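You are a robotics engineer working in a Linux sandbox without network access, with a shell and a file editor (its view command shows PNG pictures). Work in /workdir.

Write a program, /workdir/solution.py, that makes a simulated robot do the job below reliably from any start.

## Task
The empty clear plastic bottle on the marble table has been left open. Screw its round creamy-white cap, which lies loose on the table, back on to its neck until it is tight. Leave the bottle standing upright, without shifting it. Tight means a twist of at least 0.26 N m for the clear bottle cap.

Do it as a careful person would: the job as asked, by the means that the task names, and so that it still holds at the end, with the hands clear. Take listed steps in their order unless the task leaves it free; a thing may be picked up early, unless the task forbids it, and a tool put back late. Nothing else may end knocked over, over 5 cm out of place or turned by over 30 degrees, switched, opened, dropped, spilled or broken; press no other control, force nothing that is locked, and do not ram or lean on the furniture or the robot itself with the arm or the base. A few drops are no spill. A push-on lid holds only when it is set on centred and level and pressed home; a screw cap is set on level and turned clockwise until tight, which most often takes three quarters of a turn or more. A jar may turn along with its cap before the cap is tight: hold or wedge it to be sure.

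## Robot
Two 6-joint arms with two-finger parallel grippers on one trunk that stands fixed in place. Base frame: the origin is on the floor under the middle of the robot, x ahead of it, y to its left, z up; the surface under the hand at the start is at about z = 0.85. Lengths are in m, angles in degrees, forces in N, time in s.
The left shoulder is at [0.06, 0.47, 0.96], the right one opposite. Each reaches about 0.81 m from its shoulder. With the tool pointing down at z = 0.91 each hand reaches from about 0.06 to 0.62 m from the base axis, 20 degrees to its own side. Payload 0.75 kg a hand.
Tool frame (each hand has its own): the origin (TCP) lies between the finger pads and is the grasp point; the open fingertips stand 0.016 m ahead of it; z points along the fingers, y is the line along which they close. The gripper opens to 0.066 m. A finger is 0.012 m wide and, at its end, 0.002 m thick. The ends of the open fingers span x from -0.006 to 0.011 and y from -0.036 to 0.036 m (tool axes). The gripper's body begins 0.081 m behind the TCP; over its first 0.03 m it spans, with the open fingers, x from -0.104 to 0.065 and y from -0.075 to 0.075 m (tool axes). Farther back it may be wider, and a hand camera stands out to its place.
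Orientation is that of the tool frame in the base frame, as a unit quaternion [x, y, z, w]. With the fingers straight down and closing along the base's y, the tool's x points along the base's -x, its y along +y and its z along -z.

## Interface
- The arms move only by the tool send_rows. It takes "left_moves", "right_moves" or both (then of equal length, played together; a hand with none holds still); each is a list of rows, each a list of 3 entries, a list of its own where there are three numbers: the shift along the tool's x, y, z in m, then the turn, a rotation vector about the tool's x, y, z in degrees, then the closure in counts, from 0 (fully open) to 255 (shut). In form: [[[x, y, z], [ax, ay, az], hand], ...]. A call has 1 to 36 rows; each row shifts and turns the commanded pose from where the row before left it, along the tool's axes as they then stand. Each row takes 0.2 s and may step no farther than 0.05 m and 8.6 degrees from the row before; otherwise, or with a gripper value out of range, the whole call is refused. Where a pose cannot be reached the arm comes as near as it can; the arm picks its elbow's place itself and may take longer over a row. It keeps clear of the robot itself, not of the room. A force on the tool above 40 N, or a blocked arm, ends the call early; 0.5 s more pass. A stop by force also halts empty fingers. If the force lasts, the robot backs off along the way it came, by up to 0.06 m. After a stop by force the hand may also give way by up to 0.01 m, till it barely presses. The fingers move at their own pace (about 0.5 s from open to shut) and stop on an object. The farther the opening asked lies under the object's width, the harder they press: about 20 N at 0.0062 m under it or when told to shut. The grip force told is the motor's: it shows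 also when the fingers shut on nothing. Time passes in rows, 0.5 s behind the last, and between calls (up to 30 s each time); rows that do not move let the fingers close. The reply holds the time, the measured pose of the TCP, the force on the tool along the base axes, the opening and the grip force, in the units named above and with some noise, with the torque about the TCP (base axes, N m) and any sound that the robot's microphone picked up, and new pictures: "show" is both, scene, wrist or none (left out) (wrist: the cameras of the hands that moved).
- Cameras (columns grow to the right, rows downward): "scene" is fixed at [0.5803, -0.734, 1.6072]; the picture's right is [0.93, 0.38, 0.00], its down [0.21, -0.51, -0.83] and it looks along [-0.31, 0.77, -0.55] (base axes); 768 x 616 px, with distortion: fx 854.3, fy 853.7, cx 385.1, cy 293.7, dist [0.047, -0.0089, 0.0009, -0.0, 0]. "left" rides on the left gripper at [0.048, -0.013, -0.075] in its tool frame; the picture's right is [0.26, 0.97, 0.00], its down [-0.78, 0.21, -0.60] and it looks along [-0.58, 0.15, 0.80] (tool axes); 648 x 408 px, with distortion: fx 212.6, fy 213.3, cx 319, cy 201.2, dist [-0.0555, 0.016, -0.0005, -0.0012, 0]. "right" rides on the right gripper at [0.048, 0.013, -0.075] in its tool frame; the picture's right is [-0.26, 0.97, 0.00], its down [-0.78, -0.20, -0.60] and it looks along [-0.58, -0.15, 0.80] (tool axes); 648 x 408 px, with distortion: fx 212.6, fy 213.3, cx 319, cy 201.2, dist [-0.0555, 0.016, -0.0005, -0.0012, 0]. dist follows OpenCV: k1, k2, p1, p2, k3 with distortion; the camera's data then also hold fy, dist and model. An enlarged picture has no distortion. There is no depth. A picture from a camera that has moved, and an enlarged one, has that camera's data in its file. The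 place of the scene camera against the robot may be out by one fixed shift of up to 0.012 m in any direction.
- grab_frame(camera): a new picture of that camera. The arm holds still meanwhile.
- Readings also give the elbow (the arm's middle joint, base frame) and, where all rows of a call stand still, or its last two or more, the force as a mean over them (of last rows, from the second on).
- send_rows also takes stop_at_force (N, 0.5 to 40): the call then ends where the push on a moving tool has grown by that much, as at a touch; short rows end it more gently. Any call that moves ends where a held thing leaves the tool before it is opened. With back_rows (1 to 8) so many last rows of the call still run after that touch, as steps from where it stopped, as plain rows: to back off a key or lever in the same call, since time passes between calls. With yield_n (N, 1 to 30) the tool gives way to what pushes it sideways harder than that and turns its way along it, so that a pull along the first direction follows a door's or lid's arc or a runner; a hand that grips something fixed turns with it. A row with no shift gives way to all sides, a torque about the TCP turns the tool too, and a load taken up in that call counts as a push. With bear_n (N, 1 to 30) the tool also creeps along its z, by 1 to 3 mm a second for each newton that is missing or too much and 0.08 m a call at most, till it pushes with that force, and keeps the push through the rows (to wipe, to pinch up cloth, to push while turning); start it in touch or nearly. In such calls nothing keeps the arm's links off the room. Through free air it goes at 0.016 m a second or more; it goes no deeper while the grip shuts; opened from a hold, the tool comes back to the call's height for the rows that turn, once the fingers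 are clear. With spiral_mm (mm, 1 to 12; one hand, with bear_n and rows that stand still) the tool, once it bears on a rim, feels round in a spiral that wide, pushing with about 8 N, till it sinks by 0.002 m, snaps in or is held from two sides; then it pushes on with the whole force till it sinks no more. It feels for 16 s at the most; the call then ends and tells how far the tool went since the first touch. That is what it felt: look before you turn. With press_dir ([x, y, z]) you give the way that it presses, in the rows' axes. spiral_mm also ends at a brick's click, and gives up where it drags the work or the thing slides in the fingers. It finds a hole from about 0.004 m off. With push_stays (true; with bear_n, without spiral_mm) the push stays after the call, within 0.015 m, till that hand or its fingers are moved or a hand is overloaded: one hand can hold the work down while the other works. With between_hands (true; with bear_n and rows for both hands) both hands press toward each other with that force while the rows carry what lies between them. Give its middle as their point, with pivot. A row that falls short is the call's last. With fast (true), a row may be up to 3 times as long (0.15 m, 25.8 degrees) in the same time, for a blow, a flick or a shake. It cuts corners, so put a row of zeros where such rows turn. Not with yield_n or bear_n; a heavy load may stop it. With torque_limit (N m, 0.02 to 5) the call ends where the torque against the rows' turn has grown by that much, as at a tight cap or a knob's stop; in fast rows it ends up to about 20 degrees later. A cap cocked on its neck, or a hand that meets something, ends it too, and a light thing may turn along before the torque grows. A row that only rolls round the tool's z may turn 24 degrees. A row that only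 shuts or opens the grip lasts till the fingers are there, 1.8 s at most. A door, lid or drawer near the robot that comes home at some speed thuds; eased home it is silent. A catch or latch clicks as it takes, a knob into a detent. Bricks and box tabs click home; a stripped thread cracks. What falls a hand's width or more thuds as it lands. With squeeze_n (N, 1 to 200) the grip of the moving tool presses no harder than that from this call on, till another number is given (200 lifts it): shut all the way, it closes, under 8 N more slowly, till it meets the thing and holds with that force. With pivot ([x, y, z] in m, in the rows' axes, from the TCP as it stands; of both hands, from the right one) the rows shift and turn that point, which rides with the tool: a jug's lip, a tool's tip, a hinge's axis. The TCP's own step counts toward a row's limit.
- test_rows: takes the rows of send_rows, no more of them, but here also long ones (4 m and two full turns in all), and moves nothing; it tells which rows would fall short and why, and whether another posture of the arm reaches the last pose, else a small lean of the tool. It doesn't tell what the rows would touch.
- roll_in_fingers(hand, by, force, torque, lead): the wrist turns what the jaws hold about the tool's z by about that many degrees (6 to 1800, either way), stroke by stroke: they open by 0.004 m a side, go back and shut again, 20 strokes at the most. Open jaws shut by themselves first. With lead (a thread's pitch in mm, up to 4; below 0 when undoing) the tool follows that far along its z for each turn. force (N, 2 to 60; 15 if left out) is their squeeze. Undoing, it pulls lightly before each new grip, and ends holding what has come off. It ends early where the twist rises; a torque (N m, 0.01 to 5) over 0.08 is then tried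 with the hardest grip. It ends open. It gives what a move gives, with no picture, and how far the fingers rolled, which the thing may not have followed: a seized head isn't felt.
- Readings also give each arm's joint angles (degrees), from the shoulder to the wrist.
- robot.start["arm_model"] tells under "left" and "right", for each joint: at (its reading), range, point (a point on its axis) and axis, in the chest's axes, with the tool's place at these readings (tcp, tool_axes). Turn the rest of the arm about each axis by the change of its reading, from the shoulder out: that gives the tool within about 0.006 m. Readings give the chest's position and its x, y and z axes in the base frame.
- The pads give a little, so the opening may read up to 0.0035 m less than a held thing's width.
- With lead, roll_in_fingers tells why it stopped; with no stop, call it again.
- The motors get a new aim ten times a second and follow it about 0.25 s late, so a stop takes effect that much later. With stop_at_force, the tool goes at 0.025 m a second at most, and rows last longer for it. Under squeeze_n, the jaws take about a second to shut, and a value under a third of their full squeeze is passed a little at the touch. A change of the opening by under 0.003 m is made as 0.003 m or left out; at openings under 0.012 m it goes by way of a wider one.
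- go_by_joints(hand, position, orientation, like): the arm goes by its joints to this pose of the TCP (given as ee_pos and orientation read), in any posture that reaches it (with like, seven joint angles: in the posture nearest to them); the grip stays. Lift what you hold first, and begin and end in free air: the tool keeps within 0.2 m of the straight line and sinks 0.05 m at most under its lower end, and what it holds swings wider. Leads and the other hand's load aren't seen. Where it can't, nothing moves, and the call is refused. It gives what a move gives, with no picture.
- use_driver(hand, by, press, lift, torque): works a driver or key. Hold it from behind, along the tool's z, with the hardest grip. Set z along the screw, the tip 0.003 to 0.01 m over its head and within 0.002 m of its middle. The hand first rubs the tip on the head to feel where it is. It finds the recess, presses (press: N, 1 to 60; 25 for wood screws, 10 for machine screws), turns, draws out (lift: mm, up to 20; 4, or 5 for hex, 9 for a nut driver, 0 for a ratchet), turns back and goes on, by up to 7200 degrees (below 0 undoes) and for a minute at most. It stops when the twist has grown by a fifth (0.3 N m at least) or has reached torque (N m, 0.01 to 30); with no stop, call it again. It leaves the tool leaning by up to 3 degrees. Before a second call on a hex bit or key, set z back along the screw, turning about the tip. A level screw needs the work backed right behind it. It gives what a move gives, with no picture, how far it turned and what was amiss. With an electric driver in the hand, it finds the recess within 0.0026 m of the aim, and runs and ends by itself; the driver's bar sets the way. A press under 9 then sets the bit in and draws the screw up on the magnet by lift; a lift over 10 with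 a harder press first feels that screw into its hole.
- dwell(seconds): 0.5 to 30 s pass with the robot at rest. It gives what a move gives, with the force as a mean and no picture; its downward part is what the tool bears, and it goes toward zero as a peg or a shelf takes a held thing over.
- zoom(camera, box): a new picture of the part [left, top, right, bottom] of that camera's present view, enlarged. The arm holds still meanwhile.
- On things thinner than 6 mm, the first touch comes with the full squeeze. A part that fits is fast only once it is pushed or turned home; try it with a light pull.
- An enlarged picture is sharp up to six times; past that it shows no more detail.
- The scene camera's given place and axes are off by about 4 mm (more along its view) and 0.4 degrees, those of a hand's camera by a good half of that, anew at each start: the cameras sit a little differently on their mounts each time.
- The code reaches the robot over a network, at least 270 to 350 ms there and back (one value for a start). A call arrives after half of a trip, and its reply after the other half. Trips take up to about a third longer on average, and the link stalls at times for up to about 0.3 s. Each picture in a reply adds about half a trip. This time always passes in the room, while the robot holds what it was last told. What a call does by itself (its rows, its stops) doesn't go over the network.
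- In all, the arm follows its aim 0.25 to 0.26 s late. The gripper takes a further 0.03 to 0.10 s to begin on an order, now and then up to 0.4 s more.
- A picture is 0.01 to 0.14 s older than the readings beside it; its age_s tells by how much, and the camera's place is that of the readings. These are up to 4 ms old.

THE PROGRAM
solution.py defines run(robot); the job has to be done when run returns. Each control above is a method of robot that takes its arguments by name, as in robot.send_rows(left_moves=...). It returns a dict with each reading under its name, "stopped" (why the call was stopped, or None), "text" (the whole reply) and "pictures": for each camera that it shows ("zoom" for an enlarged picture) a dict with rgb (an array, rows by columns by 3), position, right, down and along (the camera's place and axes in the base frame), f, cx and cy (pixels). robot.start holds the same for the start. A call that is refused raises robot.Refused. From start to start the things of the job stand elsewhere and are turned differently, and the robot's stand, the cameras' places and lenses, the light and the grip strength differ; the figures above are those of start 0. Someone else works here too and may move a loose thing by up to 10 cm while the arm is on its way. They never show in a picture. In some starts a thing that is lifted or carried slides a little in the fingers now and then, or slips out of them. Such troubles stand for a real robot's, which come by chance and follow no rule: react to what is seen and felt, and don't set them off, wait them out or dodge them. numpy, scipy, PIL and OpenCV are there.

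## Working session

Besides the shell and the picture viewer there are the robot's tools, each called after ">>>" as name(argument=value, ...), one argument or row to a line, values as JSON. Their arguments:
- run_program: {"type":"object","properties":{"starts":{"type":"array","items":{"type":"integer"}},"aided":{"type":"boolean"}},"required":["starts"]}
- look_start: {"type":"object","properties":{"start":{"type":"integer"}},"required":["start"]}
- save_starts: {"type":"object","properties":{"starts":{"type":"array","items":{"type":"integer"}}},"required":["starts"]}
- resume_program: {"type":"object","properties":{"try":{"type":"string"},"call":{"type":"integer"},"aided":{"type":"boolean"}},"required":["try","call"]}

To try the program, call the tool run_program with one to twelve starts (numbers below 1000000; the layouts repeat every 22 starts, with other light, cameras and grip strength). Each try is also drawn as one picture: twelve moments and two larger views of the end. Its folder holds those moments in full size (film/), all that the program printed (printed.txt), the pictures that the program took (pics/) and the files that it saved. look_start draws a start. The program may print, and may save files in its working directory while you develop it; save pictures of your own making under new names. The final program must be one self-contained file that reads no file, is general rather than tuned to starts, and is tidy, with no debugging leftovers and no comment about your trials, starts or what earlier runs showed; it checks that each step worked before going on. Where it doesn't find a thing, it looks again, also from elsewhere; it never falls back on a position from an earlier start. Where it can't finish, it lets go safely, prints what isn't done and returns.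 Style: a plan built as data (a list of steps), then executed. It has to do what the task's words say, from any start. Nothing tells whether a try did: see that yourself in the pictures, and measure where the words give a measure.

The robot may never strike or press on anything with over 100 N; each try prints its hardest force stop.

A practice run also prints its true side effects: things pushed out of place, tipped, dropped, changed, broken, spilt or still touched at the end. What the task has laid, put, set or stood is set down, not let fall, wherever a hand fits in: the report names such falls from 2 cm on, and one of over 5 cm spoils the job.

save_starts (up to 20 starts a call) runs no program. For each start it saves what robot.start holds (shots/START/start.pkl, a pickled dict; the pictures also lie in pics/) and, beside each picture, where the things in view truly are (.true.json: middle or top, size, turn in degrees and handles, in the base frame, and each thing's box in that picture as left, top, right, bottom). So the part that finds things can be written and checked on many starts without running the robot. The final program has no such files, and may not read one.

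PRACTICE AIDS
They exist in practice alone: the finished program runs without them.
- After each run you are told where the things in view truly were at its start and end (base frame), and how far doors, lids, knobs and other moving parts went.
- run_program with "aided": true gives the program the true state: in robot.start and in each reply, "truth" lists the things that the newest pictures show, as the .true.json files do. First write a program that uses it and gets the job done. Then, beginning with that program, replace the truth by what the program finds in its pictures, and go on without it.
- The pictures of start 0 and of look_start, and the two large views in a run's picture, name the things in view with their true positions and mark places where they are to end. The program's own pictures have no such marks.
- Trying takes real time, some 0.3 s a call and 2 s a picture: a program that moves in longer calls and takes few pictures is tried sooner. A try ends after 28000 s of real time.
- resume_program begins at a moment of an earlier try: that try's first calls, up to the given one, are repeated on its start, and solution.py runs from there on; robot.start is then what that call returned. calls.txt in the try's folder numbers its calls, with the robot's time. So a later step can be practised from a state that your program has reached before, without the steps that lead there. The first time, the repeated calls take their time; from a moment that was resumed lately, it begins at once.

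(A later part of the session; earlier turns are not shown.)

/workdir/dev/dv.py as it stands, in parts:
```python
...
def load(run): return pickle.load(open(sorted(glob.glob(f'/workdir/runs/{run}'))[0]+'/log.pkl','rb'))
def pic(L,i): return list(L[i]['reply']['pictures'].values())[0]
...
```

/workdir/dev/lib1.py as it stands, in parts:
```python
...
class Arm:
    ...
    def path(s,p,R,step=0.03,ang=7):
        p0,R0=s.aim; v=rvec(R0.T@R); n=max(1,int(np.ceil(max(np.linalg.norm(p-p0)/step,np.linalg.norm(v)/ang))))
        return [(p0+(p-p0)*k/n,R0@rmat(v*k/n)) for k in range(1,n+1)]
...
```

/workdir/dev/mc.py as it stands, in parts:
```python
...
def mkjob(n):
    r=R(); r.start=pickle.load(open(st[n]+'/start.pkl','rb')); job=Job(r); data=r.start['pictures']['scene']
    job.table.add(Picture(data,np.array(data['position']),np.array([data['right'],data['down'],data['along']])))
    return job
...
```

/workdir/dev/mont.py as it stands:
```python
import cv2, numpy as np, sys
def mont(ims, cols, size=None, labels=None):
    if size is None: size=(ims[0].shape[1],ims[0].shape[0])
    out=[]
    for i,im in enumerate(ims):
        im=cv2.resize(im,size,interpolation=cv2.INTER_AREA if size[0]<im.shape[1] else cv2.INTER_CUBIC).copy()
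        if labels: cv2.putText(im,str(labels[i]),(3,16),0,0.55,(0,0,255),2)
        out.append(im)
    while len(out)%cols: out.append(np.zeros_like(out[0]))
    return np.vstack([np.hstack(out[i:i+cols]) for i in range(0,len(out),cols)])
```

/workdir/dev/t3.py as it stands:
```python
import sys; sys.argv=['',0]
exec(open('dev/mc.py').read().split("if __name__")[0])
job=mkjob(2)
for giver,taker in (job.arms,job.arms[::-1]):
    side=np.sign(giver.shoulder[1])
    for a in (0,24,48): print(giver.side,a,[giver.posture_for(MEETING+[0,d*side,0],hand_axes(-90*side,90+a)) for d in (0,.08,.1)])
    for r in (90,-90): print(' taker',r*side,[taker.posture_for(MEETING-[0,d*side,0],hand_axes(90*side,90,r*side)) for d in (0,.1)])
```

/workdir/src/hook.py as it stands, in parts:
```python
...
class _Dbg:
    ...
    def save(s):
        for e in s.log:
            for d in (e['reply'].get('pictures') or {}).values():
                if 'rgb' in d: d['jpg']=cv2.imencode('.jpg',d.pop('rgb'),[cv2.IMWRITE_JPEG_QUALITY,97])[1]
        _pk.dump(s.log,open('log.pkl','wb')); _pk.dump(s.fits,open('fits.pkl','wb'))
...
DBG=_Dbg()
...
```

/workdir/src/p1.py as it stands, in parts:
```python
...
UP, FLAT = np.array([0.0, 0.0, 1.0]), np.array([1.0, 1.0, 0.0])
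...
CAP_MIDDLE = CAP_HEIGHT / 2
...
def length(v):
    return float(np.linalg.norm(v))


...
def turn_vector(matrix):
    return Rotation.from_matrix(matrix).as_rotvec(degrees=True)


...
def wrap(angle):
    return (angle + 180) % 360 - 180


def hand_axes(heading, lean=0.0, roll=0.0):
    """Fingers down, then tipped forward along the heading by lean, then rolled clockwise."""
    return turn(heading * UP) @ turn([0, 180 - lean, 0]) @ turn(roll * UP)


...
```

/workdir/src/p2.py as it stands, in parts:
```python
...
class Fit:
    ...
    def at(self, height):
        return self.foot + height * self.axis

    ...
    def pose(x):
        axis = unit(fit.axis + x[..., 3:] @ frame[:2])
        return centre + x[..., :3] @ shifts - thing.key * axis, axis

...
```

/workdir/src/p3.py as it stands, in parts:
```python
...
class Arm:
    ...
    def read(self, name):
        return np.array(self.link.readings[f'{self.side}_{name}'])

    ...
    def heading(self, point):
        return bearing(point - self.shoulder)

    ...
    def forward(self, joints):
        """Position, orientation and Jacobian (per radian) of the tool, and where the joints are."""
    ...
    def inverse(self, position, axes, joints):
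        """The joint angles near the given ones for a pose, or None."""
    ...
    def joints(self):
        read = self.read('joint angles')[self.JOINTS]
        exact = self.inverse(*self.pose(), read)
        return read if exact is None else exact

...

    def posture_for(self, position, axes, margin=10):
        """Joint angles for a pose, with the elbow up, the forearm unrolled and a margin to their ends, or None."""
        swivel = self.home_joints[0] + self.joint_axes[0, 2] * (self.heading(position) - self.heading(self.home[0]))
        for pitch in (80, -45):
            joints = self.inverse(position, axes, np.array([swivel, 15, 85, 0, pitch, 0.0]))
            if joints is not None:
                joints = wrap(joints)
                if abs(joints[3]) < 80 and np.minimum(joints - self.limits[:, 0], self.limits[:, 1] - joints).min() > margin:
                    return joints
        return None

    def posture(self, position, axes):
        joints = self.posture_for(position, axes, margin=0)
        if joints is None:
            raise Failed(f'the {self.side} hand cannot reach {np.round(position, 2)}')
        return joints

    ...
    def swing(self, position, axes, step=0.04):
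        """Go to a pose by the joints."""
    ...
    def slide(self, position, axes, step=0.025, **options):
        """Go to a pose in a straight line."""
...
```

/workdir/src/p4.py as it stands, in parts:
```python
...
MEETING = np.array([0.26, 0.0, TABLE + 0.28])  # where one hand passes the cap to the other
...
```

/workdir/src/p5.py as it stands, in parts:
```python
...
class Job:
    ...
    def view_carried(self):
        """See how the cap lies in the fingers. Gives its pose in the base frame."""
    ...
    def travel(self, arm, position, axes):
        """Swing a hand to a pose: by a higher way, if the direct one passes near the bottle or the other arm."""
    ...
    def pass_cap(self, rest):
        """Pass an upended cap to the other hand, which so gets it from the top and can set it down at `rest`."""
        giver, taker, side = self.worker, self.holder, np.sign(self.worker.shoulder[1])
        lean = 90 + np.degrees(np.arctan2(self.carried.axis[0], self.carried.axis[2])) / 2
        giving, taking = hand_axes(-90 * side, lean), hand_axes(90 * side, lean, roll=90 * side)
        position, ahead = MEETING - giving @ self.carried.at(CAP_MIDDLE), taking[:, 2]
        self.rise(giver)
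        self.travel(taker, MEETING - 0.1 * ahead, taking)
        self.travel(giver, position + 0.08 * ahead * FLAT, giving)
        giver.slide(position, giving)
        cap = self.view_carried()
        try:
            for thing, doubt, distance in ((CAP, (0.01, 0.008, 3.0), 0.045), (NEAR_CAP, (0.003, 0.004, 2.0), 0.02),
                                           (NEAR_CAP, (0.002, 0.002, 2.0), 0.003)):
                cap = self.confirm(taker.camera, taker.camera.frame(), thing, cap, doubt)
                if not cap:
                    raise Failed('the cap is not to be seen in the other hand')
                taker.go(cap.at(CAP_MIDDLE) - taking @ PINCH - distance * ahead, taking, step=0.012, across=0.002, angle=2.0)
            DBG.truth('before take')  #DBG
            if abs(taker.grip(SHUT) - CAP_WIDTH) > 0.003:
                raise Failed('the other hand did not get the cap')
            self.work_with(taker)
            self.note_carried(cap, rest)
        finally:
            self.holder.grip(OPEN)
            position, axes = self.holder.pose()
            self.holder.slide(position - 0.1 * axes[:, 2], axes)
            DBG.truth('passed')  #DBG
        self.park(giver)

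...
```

```bash
cd /workdir && python dev/t3.py; python - <<'E'
import pickle,numpy as np
s=pickle.load(open('start0/start.pkl','rb')) if __import__('os').path.exists('start0/start.pkl') else pickle.load(open('shots/2/start.pkl','rb'))
for k in('left','right'): print(k, np.array(s['arm_model'][k]['range']).tolist())
E
```

```text
left 0 [array([ 53.5004,   1.0942, 114.333 , -59.9226, -43.4177,  51.3561]), array([ 43.5766,  -9.6359, 126.5368, -66.7508, -52.0386,  54.9778]), array([ 40.4151, -12.1364, 129.0543, -68.9608, -54.6563,  56.2823])]
left 24 [array([ 55.1743,  11.9062, 118.0172, -33.3521, -71.6525,  27.4319]), array([ 46.0564,   2.4708, 131.5328, -40.2436, -78.9744,  30.5195]), array([ 43.1558,   0.2569, 134.4339, -42.4672, -80.8606,  31.6395])]
left 48 [None, None, None]
 taker 90.0 [array([ 53.4823,   1.1237, 114.3305, -59.9013, -43.5144, 141.329 ]), array([ 40.3879, -12.0936, 129.0485, -68.9373, -54.7623, 146.2443])]
 taker -90.0 [array([ 53.5038,   1.1042, 114.3453, -59.8022, -43.4242, -38.7402]), array([ 40.4098, -12.1204, 129.0648, -68.8673, -54.6627, -33.7882])]
right 0 [array([ 53.4898,   1.1104, 114.3261, -59.922 , -43.4364,  51.3546]), array([ 43.5591,  -9.6128, 126.5275, -66.7524, -52.0643,  54.9726]), array([ 40.3955, -12.1111, 129.0441, -68.9631, -54.6839,  56.2759])]
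right 24 [array([ 55.1706,  11.9192, 118.0106, -33.3555, -71.6634,  27.4358]), array([ 46.0469,   2.4902, 131.5252, -40.2518, -78.9916,  30.5216]), array([ 43.1444,   0.2783, 134.4258, -42.477 , -80.8796,  31.6409])]
right 48 [None, None, None]
 taker -90.0 [array([ 53.5019,   1.0974, 114.3416, -59.9002, -43.4814, 141.3329]), array([ 40.4168, -12.1323, 129.0633, -68.9358, -54.7197, 146.2579])]
 taker 90.0 [array([ 53.5088,   1.0868, 114.3399, -59.8262, -43.4035, -38.7136]), array([ 40.4237, -12.1463, 129.0614, -68.8832, -54.6357, -33.7605])]
left [[-175.0, 175.0], [-104.0, 70.0], [0.0, 0.0], [2.0, 178.0], [-175.0, 175.0], [-105.0, 126.0], [-175.0, 175.0]]
right [[-175.0, 175.0], [-104.0, 70.0], [0.0, 0.0], [2.0, 178.0], [-175.0, 175.0], [-105.0, 126.0], [-175.0, 175.0]]
```

```bash
cd /workdir && cat > dev/t4.py <<'E'
import sys; sys.argv=['',0]
exec(open('dev/mc.py').read().split("if __name__")[0])
job=mkjob(12)
L,Rr=job.arms
def dev(arm,a,b):
    P=np.array([arm.forward(j)[0] for j in np.linspace(a,b,30)])
    d=P[-1]-P[0]; t=np.clip((P-P[0])@d/(d@d),0,1); off=np.linalg.norm(P-P[0]-t[:,None]*d,axis=1)
    return 'off',off.max().round(3),'sink',(min(P[0,2],P[-1,2])-P[:,2].min()).round(3),P[::6].round(2).tolist()
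park=np.array([46.2,-17.7,96.9,0,100.8,0])
print(dev(Rr,park,np.array([40.4,-12.2,128.9,-69.3,-54.5,146.7])))
print(dev(L,np.array([37.1,3,87.8,-1,89.3,-2]),np.array([43.6,-9.6,126.5,-66.8,-52,55])))
print(dev(L,park,np.array([43.6,-9.6,126.5,-66.8,-52,55])))
print(dev(L,park,np.array([43.6,-9.6,126.5,113.2,52,-125])))
E
python dev/t4.py
```

```text
('off', np.float64(0.168), 'sink', np.float64(0.016), [[0.24, -0.28, 1.12], [0.34, -0.25, 1.1], [0.41, -0.22, 1.12], [0.41, -0.16, 1.15], [0.35, -0.11, 1.15]])
('off', np.float64(0.138), 'sink', np.float64(0.006), [[0.36, 0.25, 1.05], [0.43, 0.23, 1.05], [0.47, 0.19, 1.08], [0.45, 0.14, 1.11], [0.36, 0.09, 1.13]])
('off', np.float64(0.163), 'sink', np.float64(0.017), [[0.24, 0.28, 1.12], [0.34, 0.25, 1.1], [0.4, 0.2, 1.12], [0.41, 0.15, 1.14], [0.35, 0.09, 1.14]])
('off', np.float64(0.087), 'sink', np.float64(0.024), [[0.24, 0.28, 1.12], [0.2, 0.21, 1.1], [0.17, 0.15, 1.1], [0.17, 0.11, 1.12], [0.21, 0.08, 1.14]])
```

```bash
cd /workdir && python - <<'E'
p='src/p5.py'; s=open(p).read()
old=s[s.index("        giving, taking = hand_axes(-90"):s.index("        cap = self.view_carried()\n        try:")]
new='''        giving, taking = hand_axes(-90 * side, lean), hand_axes(90 * side, lean, roll=-90 * side)
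        position, ahead = MEETING - giving @ self.carried.at(CAP_MIDDLE), taking[:, 2]
        self.park(giver)
        self.travel(giver, position + 0.18 * ahead * FLAT, giving)
        self.travel(taker, MEETING - 0.08 * ahead - 0.1 * ahead * FLAT, taking)
        taker.slide(MEETING - 0.08 * ahead, taking)
        giver.slide(position, giving)
'''
s=s.replace(old,new); open(p,'w').write(s)
E
dev/mk x7
```

```text
1587 solution.py
```

>>> resume_program(
  try="036_start12",
  call=37,
  aided=true,
)

```text
start 12: the program ran to its end; ended at 237 s after 141 calls; force stops 0; side effects: none; picture: runs/037_start12/film.png
truly, at the start (base frame, m): clear bottle middle [0.287, 0.007, 0.906], turned -57.0 degrees; clear bottle cap middle [0.47, 0.06, 0.858], turned -90.0 degrees; scale tare button middle [0.544, 0.115, 0.869], slid to -0.0 (shut 0.0, open 0.002); clean paper cup middle [0.55, 0.35, 0.892], turned -80.0 degrees; scale middle [0.63, 0.17, 0.859], turned -90.0 degrees; clean paper cup middle [0.54, 0.445, 0.892], turned -125.0 degrees; steel plate middle [0.583, -0.153, 0.864], turned -90.0 degrees; steel plate middle [0.583, -0.152, 0.86], turned -90.0 degrees; short stirring stick middle [0.55, -0.319, 0.896], turned -3.0 degrees; mint-stained paper cup middle [0.544, -0.316, 0.892], turned -90.0 degrees
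truly, at the end (base frame, m): 
truly, parts that move: scale tare button slides from 0 (shut) to 2 (open) mm: -0 at the start, -0 to -0 on the way, -0 at the end
FAILED choose the hands : the left hand cannot reach [0.26 0.19 1.13]
FAILED choose the hands : the left hand cannot reach [0.26 0.19 1.13]
FAILED choose the hands : the left hand cannot reach [0.26 0.19 1.14]
FAILED choose the hands : neither hand can get at the cap
FAILED choose the hands : neither hand can get at the cap
```

```bash
cd /workdir && cat > src/x8.py <<'E'
def run(robot):
    job=Job(robot); L,R=job.arms; L.closure=255
    def tryit(name,f):
        try: f(); print(name,'ok',L.joints().round(),R.joints().round())
        except Failed as e: print(name,'FAILED',e)
    giving=hand_axes(-90,90); 
    for d in (.08,.12,.14,.16): print(d,L.posture_for(MEETING+[0,d,0],giving,0))
    tryit('park',lambda: job.park(L))
    for d in (.08,.1,.12,.14):
        tryit(f'go {d}',lambda: L.swing(MEETING+[0,d,0],giving))
    tryit('slide',lambda: L.slide(MEETING+[0,.01,0],giving))
    tryit('slide2',lambda: R.slide(MEETING+[0,-.01,0],R.pose()[1]))
    print(L.pose()[0],R.pose()[0])
    DBG.save()
E
dev/mk x8
```

```text
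1585 solution.py
```

>>> resume_program(
  try="036_start12",
  call=72,
  aided=true,
)

```text
start 12: the program ran to its end; ended at 109 s after 7 calls; force stops 0; side effects: clear bottle/cap is still touched; picture: runs/038_start12/film.png
truly, at the start (base frame, m): clear bottle middle [0.287, 0.007, 0.906], turned -57.0 degrees; clear bottle cap middle [0.47, 0.06, 0.858], turned -90.0 degrees; scale tare button middle [0.544, 0.115, 0.869], slid to -0.0 (shut 0.0, open 0.002); clean paper cup middle [0.55, 0.35, 0.892], turned -80.0 degrees; scale middle [0.63, 0.17, 0.859], turned -90.0 degrees; clean paper cup middle [0.54, 0.445, 0.892], turned -125.0 degrees; steel plate middle [0.583, -0.153, 0.864], turned -90.0 degrees; steel plate middle [0.583, -0.152, 0.86], turned -90.0 degrees; short stirring stick middle [0.55, -0.319, 0.896], turned -3.0 degrees; mint-stained paper cup middle [0.544, -0.316, 0.892], turned -90.0 degrees
truly, at the end (base frame, m): clear bottle middle [0.287, 0.007, 0.906], turned -57.0 degrees; clear bottle cap middle [0.268, 0.003, 1.115], turned -178.0 degrees; scale tare button middle [0.544, 0.115, 0.869], slid to -0.0 (shut 0.0, open 0.002); steel plate middle [0.583, -0.153, 0.864], turned -90.0 degrees; steel plate middle [0.583, -0.152, 0.86], turned -90.0 degrees
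truly, parts that move: scale tare button slides from 0 (shut) to 2 (open) mm: -0 at the start, -0 to -0 on the way, -0 at the end
0.08 [ 43.5779  -9.6253 126.5113 -66.7641 -52.0265  55.0047]
0.12 [ 36.928  -14.5127 131.3164 -71.322  -57.5389  57.6948]
0.14 [ 33.0883 -16.7564 133.3632 -73.7744 -60.7522  59.1116]
0.16 [ 28.8815 -18.8178 135.1563 -76.2894 -64.3197  60.4987]
park ok [ 47. -20.  97.  -0. 100.   0.] [ 41. -12. 129. -69. -54. 147.]
go 0.08 FAILED the robot refused: it found no way there; nothing moved
go 0.1 FAILED the robot refused: it found no way there; nothing moved
go 0.12 FAILED the robot refused: it found no way there; nothing moved
go 0.14 FAILED the robot refused: it found no way there; nothing moved
slide ok [  52.    0.  116.  120.   44. -129.] [ 40. -12. 129. -69. -55. 146.]
slide2 ok [  52.    0.  116.  120.   45. -129.] [ 52.  -0. 116. -62. -44. 143.]
[0.2674 0.0101 1.1278] [ 0.2629 -0.0126  1.1239]
```

```bash
cd /workdir && python - <<'E'
p='src/p5.py'; s=open(p).read()
old=s[s.index("        giving, taking = hand_axes(-90"):s.index("        cap = self.view_carried()\n        try:")]
new='''        giving, taking = hand_axes(-90 * side, lean), hand_axes(90 * side, lean, roll=90 * side)
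        position, ahead = MEETING - giving @ self.carried.at(CAP_MIDDLE), taking[:, 2]
        self.park(giver)
        self.travel(giver, position + 0.08 * ahead * FLAT, giving)
        self.travel(taker, MEETING - 0.09 * ahead, taking)
        giver.slide(position, giving)
'''
s=s.replace(old,new); open(p,'w').write(s)
p='src/p3.py'; s=open(p).read()
old=s[s.index("    def posture_for("):s.index("    def posture(self")]
new='''    def posture_for(self, position, axes, margin=10):
        """Joint angles for a pose, with the elbow up and a margin to their ends, or None."""
        swivel = self.home_joints[0] + self.joint_axes[0, 2] * (self.heading(position) - self.heading(self.home[0]))
        for pitch in (80, -45):
            joints = self.inverse(position, axes, np.array([swivel, 15, 85, 0, pitch, 0.0]))
            if joints is None or abs(wrap(joints[3])) > 80:
                continue
            joints = wrap(joints)
            if joints[4] < 0 and abs(joints[3]) > 45:  # a forearm rolled right over keeps the wrist bent the usual way
                joints = wrap(joints * [1, 1, 1, 1, -1, 1] + [0, 0, 0, 180, 0, 180])
            if np.minimum(joints - self.limits[:, 0], self.limits[:, 1] - joints).min() > margin:
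                return joints
        return None

'''
s=s.replace(old,new); open(p,'w').write(s)
E
cat > dev/t3.py <<'E'
import sys; sys.argv=['',0]
exec(open('dev/mc.py').read().split("if __name__")[0])
job=mkjob(2)
for giver,taker in (job.arms,job.arms[::-1]):
    side=np.sign(giver.shoulder[1])
    for a in (-6,0,12,24,30):
        lean=90+a; giving,taking=hand_axes(-90*side,lean),hand_axes(90*side,lean,roll=90*side); ahead=taking[:,2]
        for nm,arm,p,A in (('g',giver,MEETING+.08*ahead*FLAT,giving),('g',giver,MEETING,giving),('t',taker,MEETING-.09*ahead,taking),('t',taker,MEETING,taking)):
            j=arm.posture_for(p,A,0); print(giver.side,a,nm,None if j is None else (j.round().tolist(),(length(arm.forward(j)[0]-p)*1000).__round__(1),turn_vector(arm.forward(j)[1].T@A).round(1)))
    break
E
python dev/t3.py; dev/mk x7
```

```text
left -6 g ([44.0, -11.0, 124.0, 103.0, 47.0, -115.0], 0.1, array([ 0., -0.,  0.]))
left -6 g ([54.0, -0.0, 112.0, 108.0, 38.0, -117.0], 0.1, array([-0., -0.,  0.]))
left -6 t ([42.0, -13.0, 124.0, 101.0, 49.0, -22.0], 0.1, array([ 0., -0., -0.]))
left -6 t ([54.0, -0.0, 112.0, 108.0, 38.0, -27.0], 0.1, array([ 0., -0., -0.]))
left 0 g ([44.0, -10.0, 127.0, 113.0, 52.0, -125.0], 0.1, array([-0., -0.,  0.]))
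left 0 g ([54.0, 1.0, 114.0, 120.0, 43.0, -129.0], 0.1, array([-0., -0.,  0.]))
left 0 t ([42.0, -11.0, 128.0, 112.0, 53.0, -34.0], 0.1, array([ 0., -0., -0.]))
left 0 t ([53.0, 1.0, 114.0, 120.0, 44.0, -39.0], 0.1, array([ 0., -0., -0.]))
left 12 g ([44.0, -4.0, 130.0, 129.0, 64.0, -140.0], 0.1, array([-0., -0.,  0.]))
left 12 g ([54.0, 6.0, 118.0, -44.0, -57.0, 36.0], 0.0, array([-0.,  0.,  0.]))
left 12 t ([43.0, -3.0, 133.0, 129.0, 68.0, -53.0], 0.1, array([ 0.,  0., -0.]))
left 12 t ([54.0, 6.0, 118.0, -44.0, -57.0, 126.0], 0.0, array([-0.,  0., -0.]))
left 24 g ([47.0, 3.0, 130.0, -40.0, -78.0, 30.0], 0.0, array([-0.,  0.,  0.]))
left 24 g ([55.0, 12.0, 118.0, -33.0, -72.0, 27.0], 0.0, array([-0., -0.,  0.]))
left 24 t ([46.0, 8.0, 134.0, -40.0, -85.0, 116.0], 0.0, array([0., 0., 0.]))
left 24 t ([55.0, 12.0, 118.0, -33.0, -72.0, 117.0], 0.0, array([-0.,  0.,  0.]))
left 30 g ([49.0, 8.0, 129.0, -35.0, -85.0, 27.0], 0.0, array([-0.,  0., -0.]))
left 30 g ([56.0, 15.0, 117.0, -30.0, -79.0, 25.0], 0.0, array([-0., -0., -0.]))
left 30 t ([48.0, 14.0, 132.0, -36.0, -94.0, 112.0], 0.0, array([ 0., -0., -0.]))
left 30 t ([56.0, 15.0, 117.0, -30.0, -79.0, 115.0], 0.0, array([-0.,  0., -0.]))
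1589 solution.py
```

```bash
cd /workdir && sed -i 's/abs(joints\[3\]) > 45:  # a forearm/abs(joints[3]) > 25:  # a forearm/' src/p3.py && dev/mk x7
```

```text
1589 solution.py
```

>>> resume_program(
  try="036_start12",
  call=37,
  aided=true,
)

```text
start 12: the program ran to its end; ended at 308 s after 167 calls; force stops 0; side effects: none; picture: runs/039_start12/film.png
truly, at the start (base frame, m): clear bottle middle [0.287, 0.007, 0.906], turned -57.0 degrees; clear bottle cap middle [0.47, 0.06, 0.858], turned -90.0 degrees; scale tare button middle [0.544, 0.115, 0.869], slid to -0.0 (shut 0.0, open 0.002); clean paper cup middle [0.55, 0.35, 0.892], turned -80.0 degrees; scale middle [0.63, 0.17, 0.859], turned -90.0 degrees; clean paper cup middle [0.54, 0.445, 0.892], turned -125.0 degrees; steel plate middle [0.583, -0.153, 0.864], turned -90.0 degrees; steel plate middle [0.583, -0.152, 0.86], turned -90.0 degrees; short stirring stick middle [0.55, -0.319, 0.896], turned -3.0 degrees; mint-stained paper cup middle [0.544, -0.316, 0.892], turned -90.0 degrees
truly, at the end (base frame, m): clear bottle middle [0.287, 0.007, 0.906], turned -57.0 degrees; clear bottle cap middle [0.36, 0.247, 0.858], turned -133.0 degrees; short stirring stick middle [0.55, -0.319, 0.896], turned -3.0 degrees; mint-stained paper cup middle [0.544, -0.316, 0.892], turned -90.0 degrees; clean paper cup middle [0.55, 0.35, 0.892], turned -80.0 degrees; clean paper cup middle [0.54, 0.445, 0.892], turned -125.0 degrees; scale tare button middle [0.544, 0.115, 0.869], slid to -0.0 (shut 0.0, open 0.002)
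truly, parts that move: scale tare button slides from 0 (shut) to 2 (open) mm: -0 at the start, -0 to -0 on the way, -0 at the end
FAILED choose the hands : the cap is not to be seen in the other hand
FAILED choose the hands : the cap is not to be seen in the other hand
FAILED choose the hands : the cap is not to be seen in the other hand
FAILED choose the hands : neither hand can get at the cap
FAILED choose the hands : neither hand can get at the cap
```

```bash
cd /workdir && dev/lg 039_start12 | grep -v settle | cut -c1-220 | sed -n 28,50p; dev/lg 039_start12 | grep -v settle | cut -c1-220 | tail -32; cat dev/fits.py
```

```text
[33] fit cap left 0.64 [0.3548 0.2531 0.8646] [-4.9 -0.4] [ 0.1 4.1 -1.3]
[35] T before pick tle[0.287, 0.007, 0.906] y-57.0 t0 cap[0.354, 0.249, 0.858] y-129.0 t180
[36] T picked 0.0426 28.3 tle[0.287, 0.007, 0.906] y-57.0 t0 cap[0.354, 0.249, 0.858] y-130.0 t180
[37] T lifted tle[0.287, 0.007, 0.906] y-57.0 t0 cap[0.352, 0.25, 0.882] y-129.0 t179
[39] fit cap left 0.63 [0.3538 0.2535 0.8902] [-2.8 0.5] [1.4 3.6 0.2]
[39] carried [0.0026 0.0009 0.0086] [ 1.1621 -1.2513]
[40] travel left 0 [0.1 0.1 0.1]
[41] travel left 0 [0.1 0.1 0.1]
[42] travel right 0 [0.1 0.1 0.1]
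[46] fit cap left 0.53 [0.263 0.007 1.1278] [ -3.2 -57.2] [-0.4 -2. 5. ]
[46] carried [0.0023 0.0015 0.0097] [-0.8823 -3.3239]
[48] fit cap right 0.35 [ 0.2641 -0.0043 1.1512] [ -4.1 -57.1] [ 0.5 -12.3 28.2]
[50] T passed tle[0.287, 0.007, 0.906] y-57.0 t0 cap[0.263, 0.0, 1.123] y-179.0 t92
[50] FAILED the cap is not to be seen in the other hand
[50] T tle[0.287, 0.007, 0.906] y-57.0 t0 cap[0.263, 0.0, 1.123] y-179.0 t92
[50] == clear the view 119.9
[50] travel left 0 [0.1 0.07 0.1 ]
[54] T set down tle[0.287, 0.007, 0.906] y-57.0 t0 cap[0.353, 0.249, 0.858] y-130.0 t180
[55] T opened tle[0.287, 0.007, 0.906] y-57.0 t0 cap[0.353, 0.249, 0.858] y-130.0 t180
[56] T off tle[0.287, 0.007, 0.906] y-57.0 t0 cap[0.353, 0.249, 0.858] y-130.0 t180
[57] travel left 0 [0.1 0.1 0.1]
[58] travel right 0 [0.1 0.1 0.1]
[59] KEEP k0
[140] == clear the view 268.2
[140] travel left 0 [0.1 0.069 0.1 ]
[144] T set down tle[0.287, 0.007, 0.906] y-57.0 t0 cap[0.36, 0.247, 0.858] y-132.0 t179
[145] T opened tle[0.287, 0.007, 0.906] y-57.0 t0 cap[0.36, 0.247, 0.858] y-133.0 t180
[146] T off tle[0.287, 0.007, 0.906] y-57.0 t0 cap[0.36, 0.247, 0.858] y-133.0 t180
[147] travel left 0 [0.1 0.1 0.1]
[148] travel right 0 [0.1 0.1 0.1]
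[149] KEEP k0
[149] == find the bottle and the cap 293.8
[151] search bottle scene [0.2895 0.0134 0.85 ] [(0.5, 0), (0.23, 1), (0.18, 1), (0.13, 0), (0.12, 0), (0.12, 1)]
[152] fit bottle scene 0.63 [ 0.288 -0.0047 0.8392] [-0. 0.1] [ 0.9 -11.6 -10.8]
[155] search cap scene [0.3554 0.2538 0.85 ] [(0.55, 179), (0.36, 90), (0.35, 90), (0.35, 89), (0.34, 90), (0.34, 90)]
[156] fit cap scene 0.78 [0.3624 0.2367 0.8474] [-1.2 -0.4] [ 2.3 -10.4 -18.6]
[157] KEEP k1
[157] == choose the hands 293.8
[157] hands inf None [0.3554 0.2538 0.8503] [-0. -0. -1.]
[157] FAILED neither hand can get at the cap
[157] T tle[0.287, 0.007, 0.906] y-57.0 t0 cap[0.36, 0.247, 0.858] y-133.0 t180
[157] == clear the view 293.8
[157] travel left 0 [0.1 0.1 0.1]
[158] travel right 0 [0.1 0.1 0.1]
[159] KEEP k0
[159] == find the bottle and the cap 302.6
[161] search bottle scene [0.2895 0.0134 0.85 ] [(0.49, 0), (0.47, 0), (0.23, 1), (0.13, 1), (0.12, 1), (0.11, 0)]
[162] fit bottle scene 0.62 [ 0.288 -0.0047 0.8391] [-0. 0.1] [ 1. -11.6 -10.9]
[165] search cap scene [0.3554 0.2538 0.85 ] [(0.55, 179), (0.37, 90), (0.36, 90), (0.36, 90), (0.36, 90), (0.35, 90)]
[166] fit cap scene 0.8 [0.3626 0.2368 0.8469] [-1.1 -0.4] [ 2.4 -10.2 -19.1]
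[167] KEEP k1
[167] == choose the hands 302.6
[167] hands inf None [0.3554 0.2538 0.8503] [-0. -0. -1.]
[167] FAILED neither hand can get at the cap
[167] T tle[0.287, 0.007, 0.906] y-57.0 t0 cap[0.36, 0.247, 0.858] y-133.0 t180
from dv import *
d=sorted(glob.glob(f'runs/{sys.argv[1]}'))[-1]; L=pickle.load(open(d+'/log.pkl','rb')); F=pickle.load(open(d+'/fits.pkl','rb'))
sel=F[slice(*[int(a) if a else None for a in sys.argv[2].split(':')])] if len(sys.argv)>2 else F
S=int(sys.argv[3]) if len(sys.argv)>3 else 300; ims=[];lab=[]
for i,name,u,_ in sel:
    im=cv2.imdecode(pic(L,i)['jpg'],1)[...,::-1]; H,W=im.shape[:2]
    lo=np.clip(u.min(0)-25,0,[W-20,H-20]).astype(int); hi=np.clip(u.max(0)+25,lo+20,[W,H]).astype(int); im=im[lo[1]:hi[1],lo[0]:hi[0]]; k=S/max(im.shape[:2])
    im=cv2.resize(np.ascontiguousarray(im),None,fx=k,fy=k,interpolation=cv2.INTER_CUBIC)
    for p in np.clip((u-lo+.5)*k-.5,-999,9999): cv2.circle(im,(int(p[0]*16),int(p[1]*16)),12,(0,0,255),-1,cv2.LINE_AA,4)
    c=np.zeros((S+1,S+1,3),np.uint8); c[:im.shape[0],:im.shape[1]]=im; ims.append(c); lab.append(f'{i} {name}')
cv2.imwrite('view/a.png',mont(ims,min(len(ims),1800//S),None,lab))
```

```bash
cd /workdir && python - <<'E'
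import sys; sys.path.insert(0,'dev')
from dv import *
L=pickle.load(open('runs/039_start12/log.pkl','rb')); F=pickle.load(open('runs/039_start12/fits.pkl','rb'))
ims=[]
for i in (45,46,47,48):
    d=pic(L,i); im=cv2.imdecode(d['jpg'],1)[...,::-1].copy()
    for k,name,u,_ in F:
        if k==i:
            for p in u: cv2.circle(im,(int(p[0]),int(p[1])),1,(0,0,255),-1)
    ims.append(cv2.resize(im,(648,408)))
cv2.imwrite('view/a.png',np.vstack([np.hstack(ims[:2]),np.hstack(ims[2:])]))
E
```

```text
(no output)
```

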